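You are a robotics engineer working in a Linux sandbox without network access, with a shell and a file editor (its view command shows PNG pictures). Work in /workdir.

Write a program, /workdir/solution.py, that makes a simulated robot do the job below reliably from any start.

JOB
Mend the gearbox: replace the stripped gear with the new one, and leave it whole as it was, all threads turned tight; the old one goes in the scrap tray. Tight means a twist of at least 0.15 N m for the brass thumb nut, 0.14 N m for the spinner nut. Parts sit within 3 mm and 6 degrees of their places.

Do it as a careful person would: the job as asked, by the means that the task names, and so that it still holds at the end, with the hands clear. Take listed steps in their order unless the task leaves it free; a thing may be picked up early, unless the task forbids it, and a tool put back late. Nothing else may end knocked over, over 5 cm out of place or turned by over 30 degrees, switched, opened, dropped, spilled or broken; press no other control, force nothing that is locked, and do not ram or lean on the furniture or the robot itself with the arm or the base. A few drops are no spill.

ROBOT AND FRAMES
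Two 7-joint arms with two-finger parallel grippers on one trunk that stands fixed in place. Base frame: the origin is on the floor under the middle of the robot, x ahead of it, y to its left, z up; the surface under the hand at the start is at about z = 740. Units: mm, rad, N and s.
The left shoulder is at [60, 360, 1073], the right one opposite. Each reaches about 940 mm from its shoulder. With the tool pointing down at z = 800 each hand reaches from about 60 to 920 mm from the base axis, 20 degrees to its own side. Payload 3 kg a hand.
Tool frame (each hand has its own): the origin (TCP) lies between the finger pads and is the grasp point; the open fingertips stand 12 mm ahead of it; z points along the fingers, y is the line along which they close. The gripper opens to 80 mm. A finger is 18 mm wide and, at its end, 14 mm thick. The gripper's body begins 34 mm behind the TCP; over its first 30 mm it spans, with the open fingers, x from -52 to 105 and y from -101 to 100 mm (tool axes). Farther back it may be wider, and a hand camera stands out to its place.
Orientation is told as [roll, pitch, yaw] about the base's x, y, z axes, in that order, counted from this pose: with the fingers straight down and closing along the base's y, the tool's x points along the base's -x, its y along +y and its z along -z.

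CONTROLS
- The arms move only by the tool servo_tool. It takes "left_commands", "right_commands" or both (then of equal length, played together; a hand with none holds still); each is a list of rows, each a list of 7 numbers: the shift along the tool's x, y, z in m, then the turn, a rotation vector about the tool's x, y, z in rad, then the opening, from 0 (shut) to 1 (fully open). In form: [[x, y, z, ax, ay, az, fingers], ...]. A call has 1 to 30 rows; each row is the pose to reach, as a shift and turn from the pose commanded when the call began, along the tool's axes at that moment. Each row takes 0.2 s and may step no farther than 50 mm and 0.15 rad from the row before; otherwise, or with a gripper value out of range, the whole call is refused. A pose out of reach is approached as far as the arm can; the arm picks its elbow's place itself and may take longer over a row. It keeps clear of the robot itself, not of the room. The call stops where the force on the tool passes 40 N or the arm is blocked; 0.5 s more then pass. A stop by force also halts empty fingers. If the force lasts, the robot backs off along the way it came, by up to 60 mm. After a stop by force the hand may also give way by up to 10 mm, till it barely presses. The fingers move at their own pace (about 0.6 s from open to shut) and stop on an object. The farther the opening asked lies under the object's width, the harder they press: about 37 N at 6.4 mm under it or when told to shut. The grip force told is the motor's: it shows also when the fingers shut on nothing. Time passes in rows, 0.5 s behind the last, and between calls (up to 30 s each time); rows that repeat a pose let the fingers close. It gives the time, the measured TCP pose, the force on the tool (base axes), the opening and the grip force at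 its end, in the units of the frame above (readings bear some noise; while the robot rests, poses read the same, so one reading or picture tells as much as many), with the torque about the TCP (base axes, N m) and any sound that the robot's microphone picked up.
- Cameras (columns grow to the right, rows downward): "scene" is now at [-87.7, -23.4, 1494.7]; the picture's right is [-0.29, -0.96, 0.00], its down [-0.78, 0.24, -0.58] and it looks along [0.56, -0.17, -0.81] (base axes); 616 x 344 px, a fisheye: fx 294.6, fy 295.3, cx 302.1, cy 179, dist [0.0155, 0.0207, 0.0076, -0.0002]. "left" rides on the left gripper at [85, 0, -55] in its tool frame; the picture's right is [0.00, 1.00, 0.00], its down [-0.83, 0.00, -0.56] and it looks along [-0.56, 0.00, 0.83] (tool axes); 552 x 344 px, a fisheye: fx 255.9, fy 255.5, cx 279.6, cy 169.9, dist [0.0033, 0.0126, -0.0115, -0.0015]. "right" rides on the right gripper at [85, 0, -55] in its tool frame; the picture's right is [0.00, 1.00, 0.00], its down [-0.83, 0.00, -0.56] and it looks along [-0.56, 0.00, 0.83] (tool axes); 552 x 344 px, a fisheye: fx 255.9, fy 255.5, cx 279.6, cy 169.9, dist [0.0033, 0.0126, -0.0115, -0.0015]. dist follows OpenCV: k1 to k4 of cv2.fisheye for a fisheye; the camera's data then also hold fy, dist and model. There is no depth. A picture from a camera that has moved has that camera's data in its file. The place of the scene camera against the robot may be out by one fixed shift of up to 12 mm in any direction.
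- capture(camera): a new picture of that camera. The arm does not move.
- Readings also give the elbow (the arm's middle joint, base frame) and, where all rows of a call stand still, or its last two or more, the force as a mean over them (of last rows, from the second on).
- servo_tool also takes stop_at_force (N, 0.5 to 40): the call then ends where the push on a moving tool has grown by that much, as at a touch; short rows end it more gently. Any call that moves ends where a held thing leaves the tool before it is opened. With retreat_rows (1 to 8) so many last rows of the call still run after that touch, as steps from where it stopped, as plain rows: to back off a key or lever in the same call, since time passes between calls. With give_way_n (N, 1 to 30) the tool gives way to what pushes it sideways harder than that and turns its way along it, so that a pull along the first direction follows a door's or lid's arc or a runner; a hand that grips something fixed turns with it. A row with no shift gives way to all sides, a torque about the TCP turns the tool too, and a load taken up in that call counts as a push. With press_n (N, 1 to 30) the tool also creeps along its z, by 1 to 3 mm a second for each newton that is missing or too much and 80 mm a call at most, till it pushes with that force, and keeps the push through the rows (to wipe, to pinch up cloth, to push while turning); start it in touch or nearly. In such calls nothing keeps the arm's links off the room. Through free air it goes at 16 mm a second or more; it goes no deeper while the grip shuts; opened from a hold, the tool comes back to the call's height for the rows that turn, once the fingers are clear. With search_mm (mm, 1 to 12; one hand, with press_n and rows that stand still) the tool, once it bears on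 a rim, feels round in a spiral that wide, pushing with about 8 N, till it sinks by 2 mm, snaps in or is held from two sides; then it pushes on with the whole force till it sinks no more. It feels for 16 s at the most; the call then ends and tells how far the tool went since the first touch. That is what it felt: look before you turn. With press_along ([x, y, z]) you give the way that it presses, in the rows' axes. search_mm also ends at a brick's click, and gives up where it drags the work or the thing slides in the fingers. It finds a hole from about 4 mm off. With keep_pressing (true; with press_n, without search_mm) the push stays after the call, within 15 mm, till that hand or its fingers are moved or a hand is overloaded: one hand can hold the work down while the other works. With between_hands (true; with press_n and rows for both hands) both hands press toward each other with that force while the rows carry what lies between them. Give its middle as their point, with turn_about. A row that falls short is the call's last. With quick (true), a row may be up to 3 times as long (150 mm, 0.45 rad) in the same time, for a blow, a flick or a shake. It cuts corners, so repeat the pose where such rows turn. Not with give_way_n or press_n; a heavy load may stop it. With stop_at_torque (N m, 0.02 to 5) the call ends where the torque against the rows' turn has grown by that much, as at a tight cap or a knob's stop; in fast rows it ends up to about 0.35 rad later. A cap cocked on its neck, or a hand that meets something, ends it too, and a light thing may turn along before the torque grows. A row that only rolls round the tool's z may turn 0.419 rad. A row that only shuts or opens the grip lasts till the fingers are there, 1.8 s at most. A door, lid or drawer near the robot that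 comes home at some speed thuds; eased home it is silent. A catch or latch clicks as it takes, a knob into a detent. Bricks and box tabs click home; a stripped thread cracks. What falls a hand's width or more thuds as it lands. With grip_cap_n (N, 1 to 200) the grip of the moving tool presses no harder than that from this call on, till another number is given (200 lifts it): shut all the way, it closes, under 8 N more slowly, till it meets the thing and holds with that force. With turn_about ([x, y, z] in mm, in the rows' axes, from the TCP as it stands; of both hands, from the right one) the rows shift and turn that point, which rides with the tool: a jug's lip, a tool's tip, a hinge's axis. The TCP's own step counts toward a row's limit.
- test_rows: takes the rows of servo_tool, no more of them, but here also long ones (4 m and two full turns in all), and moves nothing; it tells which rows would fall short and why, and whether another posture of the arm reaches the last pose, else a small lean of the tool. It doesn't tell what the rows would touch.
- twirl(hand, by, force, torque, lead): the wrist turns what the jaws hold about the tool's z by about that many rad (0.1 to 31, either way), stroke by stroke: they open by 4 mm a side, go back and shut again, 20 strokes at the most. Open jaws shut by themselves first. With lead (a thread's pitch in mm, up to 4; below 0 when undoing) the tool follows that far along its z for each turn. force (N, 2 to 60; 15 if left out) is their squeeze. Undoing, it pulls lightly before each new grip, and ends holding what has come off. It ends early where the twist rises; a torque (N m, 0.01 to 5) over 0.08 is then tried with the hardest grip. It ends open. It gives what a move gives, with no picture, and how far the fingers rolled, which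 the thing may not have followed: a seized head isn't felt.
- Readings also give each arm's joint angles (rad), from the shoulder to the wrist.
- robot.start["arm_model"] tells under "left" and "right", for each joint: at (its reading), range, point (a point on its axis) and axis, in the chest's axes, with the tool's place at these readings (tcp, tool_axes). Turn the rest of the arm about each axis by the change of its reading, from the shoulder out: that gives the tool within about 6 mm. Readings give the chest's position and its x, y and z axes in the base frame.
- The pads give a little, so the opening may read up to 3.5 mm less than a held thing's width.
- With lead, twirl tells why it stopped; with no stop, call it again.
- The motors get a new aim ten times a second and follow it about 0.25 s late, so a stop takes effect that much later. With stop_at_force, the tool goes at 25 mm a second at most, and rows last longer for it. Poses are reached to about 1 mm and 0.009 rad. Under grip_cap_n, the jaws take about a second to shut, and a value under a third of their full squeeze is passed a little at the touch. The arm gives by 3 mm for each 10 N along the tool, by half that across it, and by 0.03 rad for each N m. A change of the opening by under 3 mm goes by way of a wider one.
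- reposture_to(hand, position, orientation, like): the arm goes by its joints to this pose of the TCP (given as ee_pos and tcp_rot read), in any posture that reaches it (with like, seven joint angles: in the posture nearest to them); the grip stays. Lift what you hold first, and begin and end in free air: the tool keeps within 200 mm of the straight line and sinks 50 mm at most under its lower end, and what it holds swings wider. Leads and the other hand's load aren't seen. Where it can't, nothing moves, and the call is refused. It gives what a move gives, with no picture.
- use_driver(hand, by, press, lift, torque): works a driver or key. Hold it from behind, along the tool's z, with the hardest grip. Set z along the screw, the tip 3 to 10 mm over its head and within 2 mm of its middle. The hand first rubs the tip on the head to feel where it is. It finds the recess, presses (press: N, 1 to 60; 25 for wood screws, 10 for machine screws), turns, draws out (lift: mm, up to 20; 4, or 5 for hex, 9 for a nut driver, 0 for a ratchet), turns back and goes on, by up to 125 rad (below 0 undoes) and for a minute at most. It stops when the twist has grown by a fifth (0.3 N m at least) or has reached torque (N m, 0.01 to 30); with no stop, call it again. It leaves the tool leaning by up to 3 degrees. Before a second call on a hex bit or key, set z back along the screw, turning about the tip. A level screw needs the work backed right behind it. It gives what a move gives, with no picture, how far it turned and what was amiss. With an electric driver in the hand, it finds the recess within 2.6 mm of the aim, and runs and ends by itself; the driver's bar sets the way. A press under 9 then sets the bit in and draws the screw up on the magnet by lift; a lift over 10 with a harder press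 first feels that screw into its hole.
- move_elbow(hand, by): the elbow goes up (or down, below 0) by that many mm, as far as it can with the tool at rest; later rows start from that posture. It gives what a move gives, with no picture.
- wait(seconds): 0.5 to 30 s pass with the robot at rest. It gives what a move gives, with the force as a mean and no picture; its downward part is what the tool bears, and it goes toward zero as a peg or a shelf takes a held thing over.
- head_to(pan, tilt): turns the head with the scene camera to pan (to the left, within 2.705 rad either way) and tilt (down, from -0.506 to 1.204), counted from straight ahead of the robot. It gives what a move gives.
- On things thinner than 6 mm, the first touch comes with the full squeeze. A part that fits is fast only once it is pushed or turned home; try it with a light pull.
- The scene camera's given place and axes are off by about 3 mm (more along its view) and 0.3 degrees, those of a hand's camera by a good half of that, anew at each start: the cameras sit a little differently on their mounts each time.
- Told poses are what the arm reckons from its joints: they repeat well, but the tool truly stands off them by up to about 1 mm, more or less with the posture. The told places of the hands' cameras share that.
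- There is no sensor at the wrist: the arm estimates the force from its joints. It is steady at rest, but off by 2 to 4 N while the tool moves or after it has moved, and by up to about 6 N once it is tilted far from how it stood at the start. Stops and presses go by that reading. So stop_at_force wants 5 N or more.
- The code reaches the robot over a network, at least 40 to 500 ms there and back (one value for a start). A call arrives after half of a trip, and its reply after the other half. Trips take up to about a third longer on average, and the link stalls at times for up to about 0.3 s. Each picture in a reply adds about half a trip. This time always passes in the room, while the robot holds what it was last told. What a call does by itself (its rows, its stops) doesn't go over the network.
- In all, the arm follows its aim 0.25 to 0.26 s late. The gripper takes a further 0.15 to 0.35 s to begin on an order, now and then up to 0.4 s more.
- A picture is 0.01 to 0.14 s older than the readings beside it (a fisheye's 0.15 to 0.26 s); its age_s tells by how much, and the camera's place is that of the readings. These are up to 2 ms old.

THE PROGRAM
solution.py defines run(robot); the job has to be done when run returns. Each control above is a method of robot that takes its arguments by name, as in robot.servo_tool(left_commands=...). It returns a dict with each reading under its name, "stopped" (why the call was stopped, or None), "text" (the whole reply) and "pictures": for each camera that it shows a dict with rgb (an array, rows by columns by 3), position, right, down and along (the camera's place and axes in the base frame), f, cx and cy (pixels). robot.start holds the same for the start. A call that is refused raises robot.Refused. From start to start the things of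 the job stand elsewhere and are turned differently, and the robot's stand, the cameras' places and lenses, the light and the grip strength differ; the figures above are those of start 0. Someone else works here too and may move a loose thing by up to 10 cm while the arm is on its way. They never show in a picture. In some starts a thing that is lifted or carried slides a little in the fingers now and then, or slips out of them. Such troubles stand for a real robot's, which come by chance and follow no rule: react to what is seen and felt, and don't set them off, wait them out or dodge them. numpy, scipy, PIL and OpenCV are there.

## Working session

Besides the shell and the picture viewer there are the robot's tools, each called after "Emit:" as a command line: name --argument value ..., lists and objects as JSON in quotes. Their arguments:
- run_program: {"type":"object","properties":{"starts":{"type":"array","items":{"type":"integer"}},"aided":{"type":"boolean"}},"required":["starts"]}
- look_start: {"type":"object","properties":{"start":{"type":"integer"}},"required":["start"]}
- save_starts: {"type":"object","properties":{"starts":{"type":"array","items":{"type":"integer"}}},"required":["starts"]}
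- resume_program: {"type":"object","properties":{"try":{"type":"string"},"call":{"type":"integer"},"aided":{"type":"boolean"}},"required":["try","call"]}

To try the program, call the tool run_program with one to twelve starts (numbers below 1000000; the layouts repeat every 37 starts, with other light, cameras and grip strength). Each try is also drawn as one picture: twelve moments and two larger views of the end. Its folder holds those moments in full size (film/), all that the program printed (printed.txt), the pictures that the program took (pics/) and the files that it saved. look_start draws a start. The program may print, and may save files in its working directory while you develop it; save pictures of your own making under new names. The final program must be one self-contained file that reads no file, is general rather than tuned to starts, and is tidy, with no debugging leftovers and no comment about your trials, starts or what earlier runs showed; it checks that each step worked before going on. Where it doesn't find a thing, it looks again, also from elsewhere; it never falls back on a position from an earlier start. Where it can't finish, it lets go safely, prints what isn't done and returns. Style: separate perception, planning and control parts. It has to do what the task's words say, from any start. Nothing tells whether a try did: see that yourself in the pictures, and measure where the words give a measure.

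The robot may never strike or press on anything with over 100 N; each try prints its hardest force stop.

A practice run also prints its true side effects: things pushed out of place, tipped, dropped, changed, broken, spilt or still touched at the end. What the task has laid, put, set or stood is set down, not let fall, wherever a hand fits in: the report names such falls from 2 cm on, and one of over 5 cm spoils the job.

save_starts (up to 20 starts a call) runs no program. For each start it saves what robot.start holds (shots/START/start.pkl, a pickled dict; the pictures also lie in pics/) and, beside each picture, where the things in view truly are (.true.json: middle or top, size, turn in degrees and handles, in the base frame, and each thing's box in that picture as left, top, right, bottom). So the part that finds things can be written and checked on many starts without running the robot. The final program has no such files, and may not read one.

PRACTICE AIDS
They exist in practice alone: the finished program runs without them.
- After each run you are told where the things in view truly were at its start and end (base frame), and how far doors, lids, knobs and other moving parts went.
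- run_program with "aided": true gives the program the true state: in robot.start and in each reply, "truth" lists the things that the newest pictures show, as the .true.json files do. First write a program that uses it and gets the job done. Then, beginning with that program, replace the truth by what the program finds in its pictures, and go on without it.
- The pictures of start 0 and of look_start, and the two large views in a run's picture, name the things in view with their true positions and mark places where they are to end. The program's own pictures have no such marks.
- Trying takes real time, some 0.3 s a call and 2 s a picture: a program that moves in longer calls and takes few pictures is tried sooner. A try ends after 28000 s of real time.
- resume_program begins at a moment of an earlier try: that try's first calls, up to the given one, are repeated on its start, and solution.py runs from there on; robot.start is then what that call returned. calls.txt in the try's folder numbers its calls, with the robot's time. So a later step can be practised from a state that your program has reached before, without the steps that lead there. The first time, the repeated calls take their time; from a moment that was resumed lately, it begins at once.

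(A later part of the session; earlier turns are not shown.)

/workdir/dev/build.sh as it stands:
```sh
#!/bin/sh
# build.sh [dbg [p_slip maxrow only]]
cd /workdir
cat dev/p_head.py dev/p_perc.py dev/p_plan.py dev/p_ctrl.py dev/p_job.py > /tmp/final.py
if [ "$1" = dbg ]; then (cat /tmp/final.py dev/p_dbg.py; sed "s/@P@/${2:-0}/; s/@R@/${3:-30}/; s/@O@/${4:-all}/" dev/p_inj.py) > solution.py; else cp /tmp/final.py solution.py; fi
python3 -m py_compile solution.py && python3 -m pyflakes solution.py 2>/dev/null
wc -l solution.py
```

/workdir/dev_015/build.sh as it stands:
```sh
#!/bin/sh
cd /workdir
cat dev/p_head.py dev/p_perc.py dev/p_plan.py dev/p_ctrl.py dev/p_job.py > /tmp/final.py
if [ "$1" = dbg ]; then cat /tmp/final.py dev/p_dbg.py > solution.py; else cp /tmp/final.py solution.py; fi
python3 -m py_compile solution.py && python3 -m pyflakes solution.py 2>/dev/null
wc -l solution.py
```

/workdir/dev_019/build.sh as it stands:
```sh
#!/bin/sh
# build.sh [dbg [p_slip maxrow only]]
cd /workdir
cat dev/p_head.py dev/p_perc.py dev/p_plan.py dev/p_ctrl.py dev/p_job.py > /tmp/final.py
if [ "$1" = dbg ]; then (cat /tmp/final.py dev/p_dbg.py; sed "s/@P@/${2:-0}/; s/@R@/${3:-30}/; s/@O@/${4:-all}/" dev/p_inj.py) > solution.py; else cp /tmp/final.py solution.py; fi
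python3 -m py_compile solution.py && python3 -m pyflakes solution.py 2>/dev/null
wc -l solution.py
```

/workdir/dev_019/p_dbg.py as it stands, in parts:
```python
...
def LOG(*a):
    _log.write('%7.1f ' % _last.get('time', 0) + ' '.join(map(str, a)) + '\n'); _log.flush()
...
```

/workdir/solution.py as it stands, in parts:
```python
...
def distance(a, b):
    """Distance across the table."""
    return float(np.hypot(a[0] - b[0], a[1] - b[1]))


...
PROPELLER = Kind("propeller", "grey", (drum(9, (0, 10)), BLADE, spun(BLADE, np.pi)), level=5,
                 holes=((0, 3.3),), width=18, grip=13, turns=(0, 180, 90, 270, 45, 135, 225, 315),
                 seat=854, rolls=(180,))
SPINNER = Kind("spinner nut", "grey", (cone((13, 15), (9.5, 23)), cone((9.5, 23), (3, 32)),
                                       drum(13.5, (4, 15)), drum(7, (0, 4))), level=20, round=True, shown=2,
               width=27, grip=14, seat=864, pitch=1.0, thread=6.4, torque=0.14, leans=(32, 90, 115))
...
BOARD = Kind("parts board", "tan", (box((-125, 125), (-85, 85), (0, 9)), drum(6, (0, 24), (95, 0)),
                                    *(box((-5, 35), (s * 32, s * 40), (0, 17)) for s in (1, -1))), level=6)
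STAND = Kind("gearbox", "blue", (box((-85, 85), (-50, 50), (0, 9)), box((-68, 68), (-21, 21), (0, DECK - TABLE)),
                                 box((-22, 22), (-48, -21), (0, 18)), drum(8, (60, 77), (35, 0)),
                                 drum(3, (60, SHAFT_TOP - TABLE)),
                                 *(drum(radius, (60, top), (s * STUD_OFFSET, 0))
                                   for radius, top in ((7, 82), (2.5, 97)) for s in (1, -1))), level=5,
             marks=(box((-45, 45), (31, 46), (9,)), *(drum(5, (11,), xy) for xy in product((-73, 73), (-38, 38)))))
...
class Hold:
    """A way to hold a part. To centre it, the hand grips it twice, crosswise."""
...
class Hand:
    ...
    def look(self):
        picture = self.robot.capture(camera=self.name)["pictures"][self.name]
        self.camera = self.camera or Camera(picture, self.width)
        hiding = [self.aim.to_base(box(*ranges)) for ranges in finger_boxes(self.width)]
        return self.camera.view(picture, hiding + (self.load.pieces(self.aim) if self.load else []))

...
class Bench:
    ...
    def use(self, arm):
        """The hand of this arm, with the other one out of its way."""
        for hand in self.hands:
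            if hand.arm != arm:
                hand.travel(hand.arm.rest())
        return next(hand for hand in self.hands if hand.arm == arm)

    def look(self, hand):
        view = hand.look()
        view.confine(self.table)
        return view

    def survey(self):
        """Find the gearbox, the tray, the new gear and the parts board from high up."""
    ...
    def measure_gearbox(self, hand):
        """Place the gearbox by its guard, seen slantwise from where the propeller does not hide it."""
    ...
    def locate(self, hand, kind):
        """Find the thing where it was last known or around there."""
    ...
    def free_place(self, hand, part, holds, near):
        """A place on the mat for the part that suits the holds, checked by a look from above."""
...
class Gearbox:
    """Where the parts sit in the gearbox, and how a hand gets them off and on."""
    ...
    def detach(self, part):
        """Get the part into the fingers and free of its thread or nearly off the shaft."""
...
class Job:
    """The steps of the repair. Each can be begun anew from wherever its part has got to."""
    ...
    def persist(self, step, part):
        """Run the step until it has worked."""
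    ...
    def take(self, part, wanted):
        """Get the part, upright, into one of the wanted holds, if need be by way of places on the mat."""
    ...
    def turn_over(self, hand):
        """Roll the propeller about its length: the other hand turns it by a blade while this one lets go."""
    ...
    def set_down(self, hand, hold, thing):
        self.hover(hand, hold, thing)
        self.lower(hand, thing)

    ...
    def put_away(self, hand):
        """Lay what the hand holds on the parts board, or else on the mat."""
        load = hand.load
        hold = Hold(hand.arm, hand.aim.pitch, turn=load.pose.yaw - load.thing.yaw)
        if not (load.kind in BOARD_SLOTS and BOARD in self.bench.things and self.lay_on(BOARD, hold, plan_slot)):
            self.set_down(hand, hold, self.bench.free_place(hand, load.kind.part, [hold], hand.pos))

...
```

```bash
cd /workdir && cat dev/p_ctrl.py
```

```text
# ----------------------------------------------------------------------------------------
# Control
# ----------------------------------------------------------------------------------------

MAX_STEPS = 29
PRESS = 1.5     # the arm gives by 0.3 mm a newton, so aiming this far too low presses with 5 N


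class Hand:
    """One arm with its gripper and camera. It keeps the commanded pose and the last readings."""

    def __init__(self, robot, name):
        self.robot, self.name = robot, name
        shoulder = np.add(robot.start["chest position"], robot.start["arm_model"][name]["point"][0])
        self.arm = Arm(1 if name == "left" else -1, tuple(shoulder))
        self.read(robot.start)
        self.adopt_reading()
        self.opening = min(self.width, FULL_OPENING)
        self.camera = self.load = None

    def read(self, reply):
        self.pos = np.array(reply[self.name + "_ee_pos"], float)
        self.rot = np.array(reply[self.name + "_tcp_rot"], float)
        self.width = reply[self.name + "_gripper_width"]
        self.stopped = reply["stopped"] or ""

    def adopt_reading(self):
        roll, pitch = np.where(np.abs(self.rot[:2]) > 0.03, self.rot[:2], 0.0)
        self.aim = Pose(self.pos, self.arm.nearest_yaw(self.pos, self.rot[2]), pitch, roll)
        self.drifted = None

    def look(self):
        picture = self.robot.capture(camera=self.name)["pictures"][self.name]
        self.camera = self.camera or Camera(picture, self.width)
        hiding = [self.aim.to_base(box(*ranges)) for ranges in finger_boxes(self.width)]
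        return self.camera.view(picture, hiding + (self.load.pieces(self.aim) if self.load else []))

    def stray_turn(self):
        """The turn from the aim to the measured pose."""
        return Rotation.from_matrix(Pose(self.pos, *self.rot[::-1]).axes @ self.aim.axes.T).as_rotvec()

    def note_drift(self):
        """Rows are relative, so small errors add up. In free air the readings show them."""
        half_turn = Rotation.from_rotvec(self.stray_turn() / 2).as_matrix()
        self.drifted = (self.aim.pos + self.pos) / 2, half_turn @ self.aim.axes

    def rows(self, steps):
        """The steps as rows of a call, led by one that takes out any drift."""
        origin, axes = self.drifted or (self.aim.pos, self.aim.axes)
        rows, turn = [], np.zeros(3)
        for pose, opening in [(self.aim, self.opening)] * bool(self.drifted) + steps:
            nearest = Rotation.from_matrix(axes.T @ pose.axes).as_rotvec()
            angle = max(np.linalg.norm(nearest), 1e-9)
            turn = min((nearest * (1 + 2 * np.pi * k / angle) for k in (0, -1, 1)),
                       key=lambda option: np.linalg.norm(option - turn))
            shift = axes.T @ (pose.pos - origin) / 1000
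            rows.append([float(v) for v in (*shift, *turn, opening / FULL_OPENING)])
        return rows

    def play(self, steps, **options):
        """Go through the steps, each a pose and an opening; tells whether they ran to their end."""
        for first in range(0, len(steps), MAX_STEPS):
            self.servo(steps[first:first + MAX_STEPS], **options)
            if self.stopped:
                return False
        return True

    def servo(self, steps, **options):
        self.read(self.robot.servo_tool(**{self.name + "_commands": self.rows(steps)}, **options))
        (self.aim, self.opening), self.drifted = steps[-1], None
        touched = "stop_at_force" in options and "force" in self.stopped
        if touched:
            self.aim = self.aim.at_height(self.pos[2])
        if np.linalg.norm(self.pos - self.aim.pos) > 8 or np.linalg.norm(self.stray_turn()) > 0.07:
            self.stopped, touched = self.stopped or "it fell short", False
        if self.stopped and not touched:
            self.adopt_reading()
        if self.load:
            self.check_load()

    def check_load(self):
        stopped, load = self.stopped, self.load
        if "left the tool" in stopped:
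            self.read(self.robot.wait(seconds=1))
            self.stopped = stopped
        if self.width < EMPTY_GRIP:
            self.release(load.kind)
            raise Slipped(Thing(load.kind.part, at(self.pos, TABLE), load.yaw(self.aim)))

    def follow(self, poses, opening=None, step=40.0):
        """Go from pose to pose along straight lines."""
        opening = self.opening if opening is None else opening
        steps = [(pose, opening) for start, end in zip([self.aim, *poses], poses)
                 for pose in start.line_to(end, step)]
        if not self.play(steps):
            raise Mishap(f"the {self.name} hand was stopped: {self.stopped}")

    def move(self, pose, opening=None, step=40.0):
        self.follow([pose], opening, step)

    def fly(self, poses, opening=None, step=40.0):
        """Follow the poses through free air."""
        self.follow(poses, opening, step)
        self.note_drift()

    def travel(self, pose, opening=None):
        """Go to the pose over the top of all that stands on the bench."""
        start, goal = (end.at_height(max(end.pos[2], TRAVEL_HEIGHT)) for end in (self.aim, pose))
        if distance(start.pos, goal.pos) > 1 or any(start.angles != goal.angles):
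            if self.aim.pos[2] < TRAVEL_HEIGHT - 1:
                self.fly([start], step=30)
            if start.leans or goal.leans:
                pivot = self.arm.turning_place(start, goal)
                self.fly([start.over(pivot), goal.over(pivot)], opening)
            self.fly([goal], opening)
        if np.linalg.norm(self.aim.pos - pose.pos) > 0.01 or opening not in (None, self.opening):
            self.fly([pose], opening, step=30)

    def sink(self, z, step, force):
        """Sink towards the height z until the force is felt; tells whether it got there."""
        steps = [(pose, self.opening) for pose in self.aim.line_to(self.aim.at_height(z), step)]
        return self.play(steps, stop_at_force=force)

    def feel_down(self, z, slow_from=None):
        """Sink towards the height z; tells whether something was met on the way.

        The force estimate is noisy, so a stop counts only if a second push gains nothing.
        """
        if slow_from is not None and self.aim.pos[2] > slow_from:
            self.sink(slow_from, step=5, force=9)
        for _ in range(8):
            if self.sink(z, step=2.5, force=6):
                if self.pos[2] < z + 1.2:
                    return False
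                break
            stop = self.pos[2]
            self.move(self.aim.at_height(stop - PRESS - 0.3))
            if self.pos[2] > stop - 0.7:
                break
        self.move(self.aim.at_height(self.pos[2]))
        return True

    def drag(self, poses):
        """Put the fingertips on what lies under the first pose and slide it along, pressing lightly."""
        top = poses[0].pos[2]
        self.travel(poses[0].at_height(top + 25), DRAG_OPENING)
        if self.feel_down(top - 20):
            steps = [(pose.at_height(self.pos[2]), DRAG_OPENING) for pose in poses for _ in range(2)]
            self.servo(steps, press_n=9, press_along=[float(v) for v in -UP @ self.aim.axes])
            self.adopt_reading()
        self.move(self.aim.shifted(10 * UP))

    def spans(self, part):
        return part.width - part.slack < self.width < part.width + 1.5

    def grip(self, part, pose=None):
        """Shut on the part; given a pose close by, open a little and go there first."""
        self.load, steps = None, []
        if pose:
            steps = [(p, part.width + 9) for p in [self.aim, *self.aim.line_to(pose), pose]]
        self.play(steps + [(pose or self.aim, 0.0)])
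        if not self.spans(part):
            self.play([(self.aim, 0.0)] * 3)
        if self.stopped or not self.spans(part):
            self.release(part)
            raise Missed(f"the fingers did not close on the {part.name}")

    def release(self, part):
        self.load = None
        self.play([(self.aim, part.width + FINGER_ROOM)])

    def unclasp(self):
        """Let go of anything that the fingers are shut on without carrying it."""
        if not self.load and self.opening == 0:
            self.play([(self.aim, min(self.width + FINGER_ROOM, FULL_OPENING))])

    def twirl(self, part, torque):
        """Turn the nut on a little; tells whether the twist rose to the torque."""
        self.read(self.robot.twirl(hand=self.name, by=2, force=60, torque=torque, lead=part.pitch))
        self.adopt_reading()
        self.opening = self.width
        return "rose to the torque" in self.stopped
```

```bash
cd /workdir && sed -n 1,300p dev/p_job.py
```

```text
# ----------------------------------------------------------------------------------------
# The job
# ----------------------------------------------------------------------------------------

ATTEMPTS = 8
LANDING_LEVELS = (TABLE + 7, DECK + 4, NUT.seat, PROPELLER.seat)
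NUDGES = [np.zeros(2)] + [size * heading(k * QUARTER + size) for size in (0.9, 1.8) for k in range(4)]


class Bench:
    """What is known of the bench, and the looking that keeps it up to date."""

    def __init__(self, hands):
        self.hands = hands
        self.things = {}
        self.doubtful = set()       # parts that may have fallen or toppled since they were last held
        self.mat = self.table = self.leaflets = BENCH.blank() > 0

    def note(self, thing):
        self.things[thing.kind.part] = thing
        return thing

    def terrain(self, without=None):
        return Terrain([thing for kind, thing in self.things.items() if kind is not without], self.leaflets)

    def others(self, sought):
        """The things that may hide the sought one or pass for it."""
        return [thing for kind, thing in self.things.items() if kind is not sought
                and (kind.width or kind is STAND or (kind, sought) == (TRAY, GUARD))]

    def use(self, arm):
        """The hand of this arm, with the other one out of its way."""
        for hand in self.hands:
            if hand.arm != arm:
                hand.travel(hand.arm.rest())
        return next(hand for hand in self.hands if hand.arm == arm)

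    def look(self, hand):
        view = hand.look()
        view.confine(self.table)
        return view

    def survey(self):
        """Find the gearbox, the tray, the new gear and the parts board from high up."""
        views, found, sought = [], {}, (TRAY, GUARD, NEW_GEAR, BOARD)
        for shift in ((0, 0), (-130, 0), (30, 130), (-60, 260)):
            for hand in self.hands:
                hand.travel(hand.arm.lookout(*shift), FULL_OPENING)
                views.append(hand.look())
            for kind in [kind for kind in sought if kind not in found]:
                guess = Thing(kind, at((700, 0), GUARD.seat if kind is GUARD else TABLE))
                likeness, thing = best(view.find(guess, 750, found.values()) for view in views)
                if likeness > GOOD_LIKENESS:
                    found[kind] = thing
            if len(found) == len(sought):
                break
        for kind in (TRAY, GUARD, NEW_GEAR):
            if kind not in found:
                raise Lost(f"the {kind.name} is nowhere to be seen")
        self.things = found
        self.note_gearbox(found[GUARD])
        self.mat = find_mat(views)
        self.leaflets = find_leaflets(views, self.mat, self.things.values())
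        self.table = (hull_of(self.mat) > 0) & (Terrain([], self.leaflets).heights <= TABLE)

    def note_gearbox(self, guard):
        """Note the whole gearbox from where its guard is. Its y points to the robot."""
        stand = self.note(Thing(STAND, at(guard.pos, TABLE), QUARTER + wrap(guard.yaw - QUARTER, np.pi)))
        for part in (*STRIP_ORDER, OLD_GEAR):
            self.note(seated(part, stand))

    def measure_gearbox(self, hand):
        """Place the gearbox by its guard, seen slantwise from where the propeller does not hide it."""
        stand = self.things[STAND]
        for back, height in ((115, 210), (90, 195), (140, 250)):
            hand.travel(Pose(stand.point(0, back, height), stand.yaw - QUARTER), FULL_OPENING)
            likeness, guard = hand.look().find(self.things[GUARD], 25)
            if likeness > GOOD_LIKENESS:
                return self.note_gearbox(guard)
        raise Trouble("the gearbox cannot be made out from close by")

    def spot(self, view, kind, reach):
        """Look for the thing, upright, in the view and note its place; tells whether it was there."""
        last = self.things[kind]
        likeness, thing = view.find(last, reach, self.others(kind))
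        if likeness < GOOD_LIKENESS:
            return False
        if kind.width and distance(thing.pos, last.pos) > 8:
            supports = {BOARD, TRAY} & self.things.keys()
            for support in supports:
                self.spot(view, support, 130)
            settled = Terrain(map(self.things.get, supports), BENCH.blank()).settled(thing)
            _, thing = view.find(settled, 30, self.others(kind))
        self.note(view.centred_on_holes(thing) if kind.holes else thing)
        return True

    def track_down(self, hand, view, part, reach, unchecked):
        """Take a close look at whatever in the view might be the part; tells whether it was found."""
        last, others, terrain = self.things[part], self.others(part), self.terrain(without=part)
        matches = []
        for z in LANDING_LEVELS:
            guess = Thing(part, at(last.pos, z), last.yaw)
            showing = view.flatten(view.evidence(guess, others) > 0, BENCH, z + part.level) > 0
            allowed = unchecked & grown(showing, 9) & grown(np.abs(terrain.heights - z) < 12, 12)
            for _ in range(4 if z < DECK else 1):
                matches.append(view.find(guess, reach, others, allowed))
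                allowed &= ~BENCH.within(1.5 * part.radius, matches[-1][1].pos)
        for likeness, guess in sorted(matches, key=lambda match: -match[0]):
            if likeness > FAINT_LIKENESS and BENCH.read(unchecked, guess.pos):
                if self.examine(hand, guess, terrain):
                    return True
                unchecked &= ~BENCH.within(12, guess.pos)
        return False

    def examine(self, hand, guess, terrain):
        """Look at the part from three sides and note how it lies; tells whether it was there."""
        part, views = guess.kind, []
        for pose in slant_viewpoints(hand.arm, guess, terrain):
            hand.travel(pose, FULL_OPENING)
            views.append(self.look(hand))
        likeness, thing = recognise(views, [*terrain.ledges(guess)] or [(guess, self.table)], self.others(part))
        if likeness < FAIR_LIKENESS:
            return False
        if thing.pos[2] > TABLE + 20:
            thing = replace(thing, kind=replace(thing.kind, astray=part))
        self.doubtful.add(part)
        self.note(thing)
        return True

    def locate(self, hand, kind):
        """Find the thing where it was last known or around there."""
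        unchecked = self.table.copy()
        for pose, reach in viewpoints(hand.arm, self.things[kind], self.terrain(without=kind)):
            hand.travel(pose, None if hand.load else FULL_OPENING)
            view = self.look(hand)
            if (kind not in self.doubtful and self.spot(view, kind, reach)
                    or kind.width and self.track_down(hand, view, kind, reach + 130, unchecked)):
                return self.things[kind]
        raise Lost(f"the {kind.name} is nowhere to be seen")

    def is_in_place(self, hand, kind):
        """Whether the hand's camera sees the thing where it was."""
        last = self.things[kind]
        likeness, thing = hand.look().find(last, 15, self.others(kind))
        return likeness > GOOD_LIKENESS and distance(thing.point(60), last.point(60)) < 8

    def free_place(self, hand, part, holds, near):
        """A place on the mat for the part that suits the holds, checked by a look from above."""
        terrain = self.terrain()
        for _ in range(6):
            thing = plan_free_place(part, holds, near, self.mat, terrain)
            above = Pose(at(thing.pos, TRAVEL_HEIGHT), hand.arm.azimuth(thing.pos))
            hand.travel(plan_look(hand.arm, above, terrain))
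            view = hand.look()
            self.mat = np.where(view.on_bench(view.seen) & BENCH.within(150, thing.pos), find_mat([view]), self.mat)
            if free_room(part, thing.pos, thing.yaw, self.mat, terrain) > 6:
                return thing
        raise Trouble(f"there is no free place for the {part.name}")

    def take_up(self, hand, thing):
        """Count the thing as held from now on."""
        hand.load = Load(thing, hand.aim.at_height(hand.pos[2]))
        del self.things[thing.kind.part]
        if not thing.kind.astray:
            self.doubtful.discard(thing.kind)

    def carry(self, hand, goal):
        """Take what the hand holds to above the goal."""
        hand.fly(plan_carry(hand.arm, hand.load, hand.aim, goal, self.things[STAND], self.terrain()), step=35)


class Gearbox:
    """Where the parts sit in the gearbox, and how a hand gets them off and on."""

    def __init__(self, hand, bench):
        self.hand, self.bench = hand, bench
        self.stand, self.studs = bench.things[STAND], {}
        self.mounted = {*STRIP_ORDER, OLD_GEAR}

    def seat(self, part):
        """The part at its place, by what the hand has felt of the shaft and the studs."""
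        thing = seated(part, self.stand)
        xy, yaw = self.studs.get(part, thing.pos[:2]), thing.yaw
        if part is GUARD and len(self.studs) == 2:
            span = self.studs[NUTS[0]] - self.studs[NUTS[1]]
            xy, yaw = np.mean([xy, *self.studs.values()], axis=0), np.arctan2(span[1], span[0])
        thing = Thing(part, at(xy, part.seat), yaw)
        return replace(thing, yaw=self.hand.arm.easy_yaw(thing))

    def seat_pose(self, part):
        thing = self.seat(part)
        return grip_pose(thing, thing.yaw)

    def mount(self, part):
        self.mounted.add(part)
        self.bench.note(self.seat(part))

    def stroke(self, part, xy):
        """The yaws between which the wrist works a nut, and how far the nut travels meanwhile."""
        low, high = self.hand.arm.yaw_range(xy, outward=3.0)
        return low, high, part.pitch * (high - low) / (2 * np.pi)

    def close_on(self, part, pose):
        hand = self.hand
        hand.travel(pose.at_height(max(pose.pos[2], part.seat + part.height) + 28), part.width + FINGER_ROOM)
        if hand.feel_down(pose.pos[2], slow_from=pose.pos[2] + 3) and hand.pos[2] > pose.pos[2] + 3:
            raise Missed(f"something is in the way of the {part.name}")
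        hand.grip(part)

    def detach(self, part):
        """Get the part into the fingers and free of its thread or nearly off the shaft."""
        hand, pose = self.hand, self.seat_pose(part)
        if part.pitch:
            self.unscrew(part, pose)
        else:
            self.close_on(part, pose)
        underside = hand.pos[2] - part.grip + 1 if part.pitch else part.seat
        self.mounted.discard(part)
        self.bench.take_up(hand, Thing(part, at(self.seat(part).pos, underside), hand.aim.yaw))
        if not part.pitch:
            hand.move(hand.aim.over(hand.pos).at_height(SHAFT_TOP + hand.load.hang(hand.aim) - 6), step=6)

    def unscrew(self, part, pose):
        """Undo the nut stroke by stroke, until it follows a light pull."""
        hand, z = self.hand, pose.pos[2]
        low, high, lead = self.stroke(part, pose.pos)
        self.close_on(part, replace(pose, yaw=low + QUARTER))
        hand.grip(part, Pose(at(hand.pos, z), low))
        hand.move(hand.aim.over(hand.pos))
        centres = []
        for _ in range(int(part.thread / lead) + 10):
            centres.append(hand.pos[:2])
            start = hand.pos[2]
            end = Pose(at(np.mean(centres[-4:], axis=0), start + lead), high)
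            hand.follow([end, end.shifted(3 * UP)])
            if hand.pos[2] > start + lead + 1.8:
                break
            centres.append(hand.pos[:2])
            z += hand.pos[2] - start
            hand.grip(part, Pose(at(end.pos, z), low))
        else:
            hand.release(part)
            raise Trouble(f"the {part.name} does not come off")
        if len(centres) > 6 and part is SPINNER:
            self.stand = replace(self.stand, pos=at(np.mean(centres, axis=0), TABLE))
        elif len(centres) > 6:
            self.studs[part] = np.mean(centres, axis=0)

    def attach(self, part):
        """Put the part in the fingers onto its place and see that it is home."""
        pose = self.seat_pose(part).at_height(part.seat + self.hand.load.hang(self.hand.aim))
        if part.pitch:
            self.start_thread(part, pose)
            self.screw_home(part)
        else:
            self.slide_on(part, pose)
        self.press_home(part)

    def slide_on(self, part, pose):
        """Lower the part over the shaft, jiggling it wherever it catches."""
        hand, home, jiggles = self.hand, pose.pos[2], 0
        self.bench.carry(hand, pose)
        for attempt, nudge in enumerate(NUDGES[1:] + NUDGES):
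            hand.feel_down(home - 4)
            height = hand.pos[2] - home
            jiggles += height < 11
            if height < 1.5 or jiggles > 4:
                hand.release(part)
                return self.mount(part)
            if height < 11:
                turn = (0.07 if part.round else 0.012) * (-1) ** attempt * (1 + attempt // 2 % 2)
                pressed = hand.aim.shifted(-2.5 * UP)
                hand.follow([pressed.turned(share * turn) for share in (0, 0.5, 1, 1, part.round)])
                hand.move(hand.aim.at_height(hand.pos[2] + 1))
            else:
                hand.move(hand.aim.shifted(2 * UP))
                hand.move(hand.aim.over(pose.pos[:2] + nudge))
        hand.move(hand.aim.over(pose.pos).at_height(SHAFT_TOP + home - part.seat + 3), step=6)
        raise Mishap(f"the {part.name} does not go over the shaft")

    def press_home(self, part):
        """Press lightly on the part's top, which also tells how high it sits."""
        hand = self.hand
        touch = part.seat + part.height + FINGERTIP
        hand.move(hand.aim.at_height(touch + 14), step=15)
        hand.move(hand.aim, opening=0 if part.pitch else 10)
        if not hand.feel_down(touch - 5) or abs(hand.pos[2] - touch) > 2.5:
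            raise Mishap(f"the {part.name} does not sit on its seat")

    def start_thread(self, part, pose):
        """Set the nut on its thread and turn it until it withstands a light pull."""
        hand, mouth = self.hand, pose.pos[2] + part.thread
        low, high, lead = self.stroke(part, pose.pos)
        self.bench.carry(hand, replace(pose, yaw=high))
        for nudge in NUDGES[:5]:
            if nudge.any():
                hand.move(Pose(at(pose.pos[:2] + nudge, hand.aim.pos[2]), high))
            hand.feel_down(mouth - 4)
```

```bash
cd /workdir && sed -n 300,600p dev/p_job.py
```

```text
            hand.feel_down(mouth - 4)
            hand.move(hand.aim.shifted(-PRESS * UP))
            hand.move(replace(hand.aim, yaw=low).shifted(-lead * UP))
            turned = hand.pos[2]
            hand.move(hand.aim.at_height(turned + 3))
            if hand.pos[2] < turned + 1.5:
                return self.mount(part)
        raise Mishap(f"the {part.name} does not take the thread")

    def screw_home(self, part):
        """Turn until the pads slip on the nut, then have the wrist confirm the twist."""
        hand, seat, stalls = self.hand, self.seat_pose(part), 0
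        low, high, lead = self.stroke(part, seat.pos)
        for stroke in range(1, int(part.thread / lead) + 10):
            pose = seat.shifted(max(part.thread - stroke * lead, 0) * UP)
            hand.grip(part, replace(pose, yaw=high))
            start = hand.pos[2]
            # Aimed a little high, the hand sinks only while the thread draws it down.
            hand.move(replace(pose, yaw=low).at_height(start + 0.6))
            stalls = stalls + 1 if hand.pos[2] > start else 0
            if stalls >= 2 or stroke * lead > part.thread + 1:
                hand.grip(part, replace(pose, yaw=(low + high) / 2))
                if hand.twirl(part, part.torque + 0.03):
                    return hand.release(part)
        hand.release(part)
        raise Mishap(f"the {part.name} does not get tight")


class Job:
    """The steps of the repair. Each can be begun anew from wherever its part has got to."""

    def __init__(self, robot):
        self.hands = [Hand(robot, "left"), Hand(robot, "right")]
        self.bench = Bench(self.hands)
        self.worker = self.gearbox = None
        self.steps = ([(f"take off the {part.name}", self.strip, part) for part in STRIP_ORDER]
                      + [("put the stripped gear in the scrap tray", self.scrap, OLD_GEAR)]
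                      + [(f"fit the {part.name}", self.fit, part) for part in BUILD_ORDER]
                      + [("see that the stripped gear is still in the tray", self.scrap, OLD_GEAR)])

    def mend(self):
        bench = self.bench
        bench.survey()
        self.hands.sort(key=lambda hand: distance(hand.arm.shoulder, bench.things[STAND].pos))
        self.worker = bench.use(self.hands[0].arm)
        if BOARD in bench.things:
            bench.locate(self.worker, BOARD)
        bench.measure_gearbox(self.worker)
        self.gearbox = Gearbox(self.worker, bench)
        while self.steps:
            self.persist(*self.steps[0][1:])
            self.steps.pop(0)

    def persist(self, step, part):
        """Run the step until it has worked."""
        for _ in range(ATTEMPTS):
            try:
                for hand in self.hands:
                    hand.unclasp()
                    if hand.load:
                        self.put_away(hand)
                return step(part)
            except Mishap as mishap:
                print(f"{mishap}; trying again")
                self.note_mishap(part, mishap)
        raise Trouble(f"the {part.name} gave trouble {ATTEMPTS} times")

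    def note_mishap(self, part, mishap):
        """A part that slipped near the gearbox is felt for on its seat before it is looked for."""
        if isinstance(mishap, Slipped):
            self.bench.note(mishap.thing)
            if distance(mishap.thing.pos, self.gearbox.seat(part).pos) < PORCH + 30:
                self.gearbox.mounted.add(part)
        elif isinstance(mishap, Missed) and part in self.bench.doubtful:
            self.gearbox.mounted.discard(part)
        self.bench.doubtful.add(part)

    def strip(self, part):
        try:
            self.take(part, [Hold(self.worker.arm)])
        except Lost as trouble:
            print(f"{trouble}; leaving it until the gearbox is bare")
        else:
            self.put_away(self.worker)

    def fit(self, part):
        if part in self.gearbox.mounted:
            self.strip(part)
        self.take(part, [Hold(self.worker.arm, centred=part.round)])
        self.gearbox.attach(part)

    def scrap(self, part):
        bench = self.bench
        if part not in self.gearbox.mounted and self.is_scrapped(part):
            return
        tray, terrain = bench.locate(self.nearest_hand(TRAY), TRAY), bench.terrain(without=part)
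        wanted = [hold for hold in ways_to_hold(part, self.arms) if plan_tray_place(hold, part, tray, terrain)]
        if not wanted:
            raise Lost("neither hand reaches into the scrap tray")
        hold = self.take(part, wanted)
        if not self.lay_on(TRAY, hold, plan_tray_place):
            raise Mishap("the scrap tray is no longer where this hand can get at it")
        if not self.is_scrapped(part):
            raise Mishap("the stripped gear stands outside the scrap tray")

    def is_scrapped(self, part):
        hand = self.nearest_hand(part)
        gear = self.bench.locate(hand, part)
        return in_tray(gear, self.bench.locate(hand, TRAY))

    @property
    def arms(self):
        return [hand.arm for hand in self.hands]

    def nearest_hand(self, kind):
        """The hand to look for the thing with: the working one, unless the thing is beyond it."""
        place, arm = self.bench.things[kind].pos, self.worker.arm
        if distance(place, arm.shoulder) > ARM_LENGTH + 100:
            arm = min(self.arms, key=lambda arm: distance(place, arm.shoulder))
        return self.bench.use(arm)

    def take(self, part, wanted):
        """Get the part, upright, into one of the wanted holds, if need be by way of places on the mat."""
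        bench, mounted = self.bench, self.gearbox.mounted
        for _ in range(ATTEMPTS):
            if part in mounted:
                thing, hold = self.gearbox.seat(part), Hold(self.worker.arm, centred=part.round)
            else:
                thing, hold = self.get_at(part, wanted)
            hand, upright = bench.use(hold.arm), hold.righting(thing.kind.lean)
            served = None if thing.kind.astray else next((other for other in wanted if hold.serves_as(other)), None)
            place = None if served else bench.free_place(hand, part, [upright, hold, wanted[0]], thing.pos)
            if part in mounted:
                self.gearbox.detach(part)
            elif not self.pick_up(hand, hold, thing):
                continue
            if served:
                return served
            if thing.kind.upside_down and hold.plain and not hold.pitch:
                self.turn_over(hand)
            self.set_down(hand, upright, place)
        raise Lost(f"the {part.name} cannot be got into the hand that needs it")

    def get_at(self, part, wanted):
        """The part as it lies and a hold for it. Where there is none, it is slid into the open first."""
        bench = self.bench
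        for _ in range(ATTEMPTS):
            thing, terrain = bench.locate(self.nearest_hand(part), part), bench.terrain(without=part)
            for option in (thing, replace(thing, kind=thing.kind.as_lump()))[:1 + bool(thing.kind.lean)]:
                holds = ways_to_hold(option.kind, self.arms)
                hold = plan_hold(holds if option.kind.astray else wanted + holds, option, terrain)
                if hold:
                    return option, hold
            arm, poses, result = plan_drag(self.arms, thing, bench.things[STAND], bench.table, terrain)
            bench.use(arm).drag(poses)
            bench.note(result)
            bench.doubtful.add(part)
        raise Lost(f"the {part.name} cannot be slid into the open")

    def pick_up(self, hand, hold, thing):
        """Grip the thing; tells whether it was still there at a last close look."""
        bench, kind, terrain = self.bench, thing.kind, self.bench.terrain(without=thing.kind.part)
        pose, opening = plan_grip(hold, thing, terrain), kind.width + FINGER_ROOM
        if not hold.pitch and not kind.astray:
            closer = pose.shifted(at((20 - kind.offset) * heading(pose.yaw), 100))
            hand.travel(plan_look(hand.arm, closer, terrain), FULL_OPENING)
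            examined = kind in bench.doubtful
            if not bench.spot(bench.look(hand), kind, 8 if examined else 130) and not examined:
                bench.doubtful.add(kind)
                return False
            if distance(bench.things[kind].pos, thing.pos) > 8 and not examined:
                return False
            thing = bench.things[kind]
            pose = plan_grip(hold, thing, terrain) or pose
        above = pose.at_height(max(pose.pos[2], thing.pos[2] + kind.height + FINGERTIP) + 22)
        if hand.aim.pitch == pose.pitch and abs(hand.aim.yaw - pose.yaw) < 0.2 and distance(hand.pos, pose.pos) < 30:
            hand.fly([hand.aim.over(pose.pos)], opening)
            hand.fly([above], step=30)
        else:
            hand.travel(above, opening)
        depth = pose.pos[2]
        if thing.pos[2] > DECK - 3:     # on the gearbox it may hang askew, so the fingers go deeper
            depth = np.clip(terrain.lowest(pose, opening) + 1, depth - 12, depth)
        if hand.feel_down(depth, slow_from=pose.pos[2] + 3):
            if hand.pos[2] > pose.pos[2] + 3:
                raise Missed(f"something is in the way of the {kind.name}")
            hand.move(hand.aim.shifted(0.8 * UP))
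        hand.grip(kind)
        if hold.centred:
            hand.grip(kind, hand.aim.turned(hold.sweep))
        bench.take_up(hand, thing)
        return True

    def turn_over(self, hand):
        """Roll the propeller about its length: the other hand turns it by a blade while this one lets go."""
        helper = next(other for other in self.hands if other is not hand)
        showing, approach, turned = plan_turnover(hand.arm)
        helper.fly(approach[:1], opening=40)
        self.bench.carry(hand, showing)
        hand.fly([showing])
        helper.fly(approach[1:], step=15)
        helper.move(helper.aim, opening=0)
        load, hand.load = hand.load, None
        hand.move(hand.aim, opening=50)
        helper.move(turned)
        hand.move(hand.aim, opening=0)
        helper.move(helper.aim, opening=40)
        helper.follow([turned.over(approach[1].pos), *approach[1::-1], helper.arm.rest()])
        hand.load = replace(load, thing=replace(load.thing, kind=load.kind.part))
        hand.check_load()

    def hover(self, hand, hold, thing):
        """Carry what the hand holds to above where it is to stand as this thing."""
        pose = plan_grip(hold, thing, self.bench.terrain())
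        if pose is None:
            raise Mishap(f"the hand has no room to set the {thing.kind.name} down")
        self.bench.carry(hand, pose)

    def lower(self, hand, thing):
        """Lower what the hand holds until it rests, and let go."""
        kind = hand.load.kind
        rest = max(thing.pos[2] + hand.load.hang(hand.aim), self.bench.terrain().lowest(hand.aim, kind.width))
        if not hand.feel_down(rest - 20, slow_from=rest + 12) or hand.pos[2] > rest + 20:
            raise Mishap(f"the {kind.name} does not come to rest as it should")
        self.bench.note(replace(thing, yaw=hand.load.yaw(hand.aim)))
        hand.release(kind)

    def set_down(self, hand, hold, thing):
        self.hover(hand, hold, thing)
        self.lower(hand, thing)

    def lay_on(self, support, hold, plan_place):
        """Set the load down at its planned place on the support; tells whether there was one."""
        bench, hand = self.bench, self.bench.use(hold.arm)
        for located in (False, True):
            thing = plan_place(hold, hand.load.kind, bench.things[support], bench.terrain())
            if thing is None:
                return False
            self.hover(hand, hold, thing)
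            if located or bench.is_in_place(hand, support):
                break
            try:
                bench.locate(hand, support)
            except Lost:
                return False
        self.lower(hand, thing)
        return True

    def put_away(self, hand):
        """Lay what the hand holds on the parts board, or else on the mat."""
        load = hand.load
        hold = Hold(hand.arm, hand.aim.pitch, turn=load.pose.yaw - load.thing.yaw)
        if not (load.kind in BOARD_SLOTS and BOARD in self.bench.things and self.lay_on(BOARD, hold, plan_slot)):
            self.set_down(hand, hold, self.bench.free_place(hand, load.kind.part, [hold], hand.pos))

    def withdraw(self):
        """Set down whatever is still held and take the hands away."""
        for hand in self.hands:
            try:
                if hand.load:
                    self.put_away(hand)
            except Trouble as trouble:
                print(trouble)
                if hand.load and hand.feel_down(TABLE):
                    hand.release(hand.load.kind)
            hand.unclasp()
            hand.travel(hand.arm.rest())


def run(robot):
    job = Job(robot)
    for stage in (job.mend, job.withdraw):
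        try:
            stage()
        except (Trouble, robot.Refused) as trouble:
            print(f"Stopped: {trouble}.")
    if job.steps:
        print("Not done: " + "; ".join(name for name, _, _ in job.steps) + ".")
    else:
        print("The gearbox is mended and the stripped gear is in the scrap tray.")
```

```bash
cd /workdir && cat dev/p_dbg.py dev/p_inj.py; cat dev/ev.sh; ls runs | tail -30; ls
```

```text
import json as _json
np.set_printoptions(precision=2, suppress=True, linewidth=220)
_log = open('log.txt', 'w'); _meta = open('meta.jsonl', 'w'); _last = {}
def LOG(*a):
    _log.write('%7.1f ' % _last.get('time', 0) + ' '.join(map(str, a)) + '\n'); _log.flush()
def TRUTH(name):
    return [t for t in _last.get('truth', []) if name in t['name'] and 'centre' in t]
class Spy:
    def __init__(s, r):
        s._r = r; s.start = r.start; s.Refused = r.Refused; _last.update(r.start); s.n = 0
    def __getattr__(s, name):
        f = getattr(s._r, name)
        def call(**k):
            import sys
            o = f(**k); s.n += 1
            fr = sys._getframe(1); names = []
            while fr and len(names) < 12:
                names.append(fr.f_code.co_name); fr = fr.f_back
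            names = [n for n in names if n not in ('play', 'servo', 'try_move', 'move', 'follow', 'fly', 'sink', '_servo', 'g', 'run', '_run', 'persist', 'mend')]
            if 'time' in o: _last.update({a: b for a, b in o.items() if a != 'truth'})
            if 'truth' in o: _last['truth'] = o['truth']
            h = k.get('hand') or k.get('camera') or ('right' if 'right_commands' in k else 'left')
            if name == 'capture':
                _meta.write(_json.dumps({'n': s.n, 'camera': h, 'by': names, **{a: b for a, b in _last.items() if a.endswith(('ee_pos', 'tcp_rot', 'width')) or a in ('truth', 'time')}}) + '\n'); _meta.flush()
                LOG('#%d' % s.n, 'capture', h, '<'.join(names[:4])); return o
            if name in ('test_rows', 'head_to'):
                LOG('#%d' % s.n, name, o.get('text', '')[:200].replace('\n', '|')); return o
            p = np.array(o[h + '_ee_pos']); near = ''
            if o[h + '_gripper_force'] > 3:
                for t in o.get('truth', []):
                    if 'centre' in t and np.linalg.norm(np.array(t['centre']) - p) < 45 and 'board' not in t['name'] and 'tray' not in t['name']:
                        near += ' {%s %s y%.0f t%s}' % (t['name'].replace('slow flyer ', '').replace('brass thumb ', '')[:8], np.round(np.array(t['centre']) - p, 1), t['yaw'], t['tilt'])
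            ex = {a: b for a, b in o.items() if not a.startswith(('left', 'right', 'chest', 'head', 'text', 'truth', 'pictures', 'time')) and b}
            if 'stopped' in ex: ex['stopped'] = ex['stopped'][:90]
            LOG('#%d' % s.n, '<'.join(names[:3]), h[0], p, o[h + '_tcp_rot'], 'F', o[h + '_wrist_force'], 'Tz', o[h + '_ft_torque'][2], 'w', o[h + '_gripper_width'], 'g%.0f' % o[h + '_gripper_force'],
                'j3 %.1f j7 %.1f' % (o[h + '_joint angles'][2], o[h + '_joint angles'][6]), near, ex or '')
            return o
        return call
_run = run
def run(robot):
    try:
        _run(Spy(robot))
    except Exception:
        import traceback; LOG(traceback.format_exc()); print(traceback.format_exc()[-600:])


# ---- practice harness: log decisions, and (with P_SLIP > 0) let parts go in mid-carry
import sys as _sys
P_SLIP = float('@P@'); MAXROW = float('@R@'); ONLY = '@O@'
_rng = np.random.default_rng(); _inj = {'left': None, 'count': {}}
_KEY = {'first': 'thumb', 'second': 'thumb', 'spinner': 'spinner', 'new': 'new gear', 'stripped': 'stripped', 'guard': 'guard', 'propeller': 'slow flyer'}
def TR(part, near):
    T = TRUTH(_KEY[part.name.split()[0]])
    t = min(T, key=lambda t: distance(t['centre'], near), default=None)
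    return t and (t['centre'], 'yaw', t['yaw'], 'tilt', t['tilt'])
def _wrap(cls, name, after):
    f = getattr(cls, name)
    def g(self, *a, **k):
        r = f(self, *a, **k); after(self, r, *a); return r
    setattr(cls, name, g)
def _ex(self, r, hand, guess, terrain):
    t = self.things[guess.kind]
    LOG('EXAMINE', guess.kind.name, guess.pos, r, *((t.pos, 'yaw %.0f lean %.0f' % (np.degrees(t.yaw), np.degrees(t.kind.lean) + 180 * t.kind.upside_down + 90 * (not t.kind.turns))) if r else ()), 'TRUE', TR(guess.kind, guess.pos))
_wrap(Bench, 'examine', _ex)
_wrap(Job, 'get_at', lambda s, r, part, w: LOG('GETAT', part.name, r[0].pos, 'lean %.0f' % np.degrees(r[0].kind.lean), 'lump' * bool(r[0].kind.slack > 4), 'side', r[1].arm.side, 'pitch %.0f' % np.degrees(r[1].pitch), 'turn %.0f' % np.degrees(r[1].turn)))
_wrap(Hand, 'drag', lambda s, r, poses: LOG('DRAG', poses[0], poses[-1].pos))
_wrap(Job, 'note_mishap', lambda s, r, part, m: LOG('MISHAP', m))
def _up(self, r, hand, thing):
    n = _inj['count'].get(thing.kind.part, 0)
    ok = not thing.kind.astray and n < 3 and (ONLY == 'all' or any(w in thing.kind.name for w in ONLY.split(',')))
    _inj['left'] = _rng.uniform(0, MAXROW) if ok and _rng.random() < P_SLIP else None
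_wrap(Bench, 'take_up', _up)
def _servo(self, steps, **options):
    fr = _sys._getframe(1); names = []
    while fr: names.append(fr.f_code.co_name); fr = fr.f_back
    if self.load and _inj['left'] is not None and 'start_thread' not in names[:4] and self.opening == 0:
        w = 1.0 if 'carry' in names else 0.5
        k = int(_inj['left'] / w)
        if k < len(steps) and steps[k][0].pos[2] - self.load.hang(steps[k][0]) > TABLE + 12:
            _inj['left'] = None; part = self.load.kind.part; _inj['count'][part] = _inj['count'].get(part, 0) + 1
            wide = min(self.load.kind.width + 5, 80)
            rest = (steps[k:] + steps[-1:] * 5)[:5]
            LOG('INJECT', part.name, steps[k][0].pos, [n for n in names if n in ('detach', 'carry', 'lower', 'slide_on', 'start_thread')])
            load, self.load = self.load, None
            if k > 22: _servo0(self, steps[:k - 10], **options)
            _servo0(self, steps[(k - 10) * (k > 22):k] + [(p, wide + 1e-3 * i) for i, (p, _) in enumerate(rest)], **options)
            _servo0(self, [(self.aim, 0.0)] * 2)
            self.load = load; self.stopped = 'the held thing left the tool'; self.adopt_reading(); self.check_load()
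            return
        _inj['left'] = max(0, _inj['left'] - w * len(steps))
    _servo0(self, steps, **options)
_servo0 = Hand.servo; Hand.servo = _servo
if P_SLIP: ATTEMPTS = 14
#!/bin/sh
# ev.sh run t0 t1
python3 /workdir/dev/short.py /workdir/runs/$1/log.txt ${2:-0} ${3:-99999} 'INJECT|EXAMINE|GETAT|DRAG' | sed -E 's/np\.float64//g; s/array//g; s/thumb nut/nut/; s/\.0,/,/g; s/\.0\]/]/g; s/.yaw., /y/; s/, .tilt., / t/; s/(\.[0-9])[0-9]+/\1/g' | cut -c1-150
018_start26
018_start40
018_start41
018_start43
018_start5
018_start8
019_start0
019_start1
019_start10
019_start11
019_start14
019_start15
019_start16
019_start3
019_start4
019_start6
019_start7
019_start9
020_start0
020_start1
020_start10
020_start11
020_start14
020_start16
020_start19
020_start22
020_start3
020_start4
020_start7
020_start9
__pycache__
dev
dev_015
dev_019
dev_old
pics
runs
shots
solution.py
start0
v
```

```bash
cd /workdir && cat > dev/p_test.py <<'EOF'


def _mend(self):
    bench = self.bench
    bench.survey()
    self.hands.sort(key=lambda hand: distance(hand.arm.shoulder, bench.things[STAND].pos))
    self.worker = bench.use(self.hands[0].arm)
    bench.locate(self.worker, BOARD)
    bench.measure_gearbox(self.worker)
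    self.gearbox = Gearbox(self.worker, bench)
    self.persist(self.strip, SPINNER)
    hand = self.worker
    hold = Hold(hand.arm)
    other = Hold(self.hands[1].arm)
    place = bench.free_place(hand, PROPELLER, [hold, other], (620, 0))
    self.gearbox.detach(PROPELLER)
    LOG('TURN')
    self.turn_over(hand)
    self.set_down(hand, hold, place)
    bench.doubtful.add(PROPELLER)
    LOG('SECOND')
    self.take(PROPELLER, [other])
    self.put_away(self.hands[1])
    hand.look()
Job.mend = _mend
EOF
sh dev/build.sh dbg 0 && cat dev/p_test.py >> solution.py && python3 -m py_compile solution.py
```

```text
1820 solution.py
```

Emit:
run_program --starts '[0,3]' --aided true

```text
start 0: the program ran to its end; ended at 114 s after 42 calls; force stops 0; side effects: none; picture: runs/021_start0/film.png
truly, at the start (base frame, mm): new gear middle [609.0, 88.0, 763.0], turned 159.0 degrees; gear guard middle [750.0, 100.0, 826.0], turned -90.0 degrees; slow flyer propeller middle [750.0, 100.0, 859.0], turned -90.0 degrees; brass thumb nut middle [750.0, 156.0, 837.0], turned -90.0 degrees; brass thumb nut middle [750.0, 44.0, 837.0], turned -90.0 degrees; spinner nut middle [750.0, 100.0, 880.0], turned -90.0 degrees; stripped gear middle [750.0, 100.0, 831.0], turned -90.0 degrees; scrap tray top [703.0, -136.0, 744.0], turned 118.0 degrees; drive parts board middle [730.0, 365.0, 752.0], turned -90.0 degrees; scrap tray middle [703.0, -136.0, 754.0], turned 118.0 degrees
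truly, at the end (base frame, mm): new gear middle [609.0, 88.0, 763.0], turned 159.0 degrees; gear guard middle [750.0, 100.0, 826.0], turned -90.0 degrees; slow flyer propeller middle [750.0, 100.0, 859.0], turned -90.0 degrees; brass thumb nut middle [750.0, 156.0, 837.0], turned -90.0 degrees; brass thumb nut middle [750.0, 44.0, 837.0], turned -90.0 degrees; spinner nut middle [628.0, 364.0, 765.0], turned 5.0 degrees; stripped gear middle [750.0, 100.0, 831.0], turned -90.0 degrees; scrap tray top [703.0, -136.0, 744.0], turned 118.0 degrees; quad propeller middle [656.0, -460.0, 763.0], turned -90.0 degrees; quad propeller middle [712.0, -460.0, 763.0], turned -90.0 degrees
Stopped: there is no free place for the propeller.
Not done: take off the spinner nut; take off the propeller; take off the first thumb nut; take off the second thumb nut; take off the guard; put the stripped gear in the scrap tray; fit the new gear; fit the guard; fit the first thumb nut; fit the second thumb nut; fit the propeller; fit the spinner nut; see that the stripped gear is still in the tray.

start 3: the program ran to its end; ended at 209 s after 82 calls; force stops 0; side effects: none; picture: runs/021_start3/film.png
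truly, at the start (base frame, mm): new gear middle [648.0, 177.0, 763.0], turned -72.0 degrees; gear guard middle [750.0, 100.0, 826.0], turned -90.0 degrees; slow flyer propeller middle [750.0, 100.0, 859.0], turned -90.0 degrees; brass thumb nut middle [750.0, 156.0, 837.0], turned -90.0 degrees; brass thumb nut middle [750.0, 44.0, 837.0], turned -90.0 degrees; spinner nut middle [750.0, 100.0, 880.0], turned -90.0 degrees; stripped gear middle [750.0, 100.0, 831.0], turned -90.0 degrees; scrap tray top [810.0, -155.0, 744.0], turned -90.0 degrees; quad propeller middle [656.0, -460.0, 763.0], turned -90.0 degrees; quad propeller middle [712.0, -460.0, 763.0], turned -90.0 degrees; scrap tray middle [810.0, -155.0, 754.0], turned -90.0 degrees; quad propeller middle [768.0, -460.0, 763.0], turned -90.0 degrees; propeller board middle [740.0, -460.0, 752.0], turned -90.0 degrees; drive parts board middle [730.0, 365.0, 752.0], turned -90.0 degrees; quad propeller middle [824.0, -460.0, 763.0], turned -90.0 degrees
truly, at the end (base frame, mm): new gear middle [648.0, 177.0, 763.0], turned -72.0 degrees; gear guard middle [750.0, 100.0, 826.0], turned -90.0 degrees; slow flyer propeller middle [646.0, -105.0, 745.0], turned 45.0 degrees; brass thumb nut middle [750.0, 156.0, 837.0], turned -90.0 degrees; brass thumb nut middle [750.0, 44.0, 837.0], turned -90.0 degrees; spinner nut middle [627.0, 366.0, 765.0], turned 9.0 degrees; stripped gear middle [750.0, 100.0, 831.0], turned -90.0 degrees; scrap tray top [810.0, -155.0, 744.0], turned -90.0 degrees; quad propeller middle [656.0, -460.0, 763.0], turned -90.0 degrees; quad propeller middle [712.0, -460.0, 763.0], turned -90.0 degrees
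Stopped: there is no free place for the propeller.
Not done: take off the spinner nut; take off the propeller; take off the first thumb nut; take off the second thumb nut; take off the guard; put the stripped gear in the scrap tray; fit the new gear; fit the guard; fit the first thumb nut; fit the second thumb nut; fit the propeller; fit the spinner nut; see that the stripped gear is still in the tray.
```

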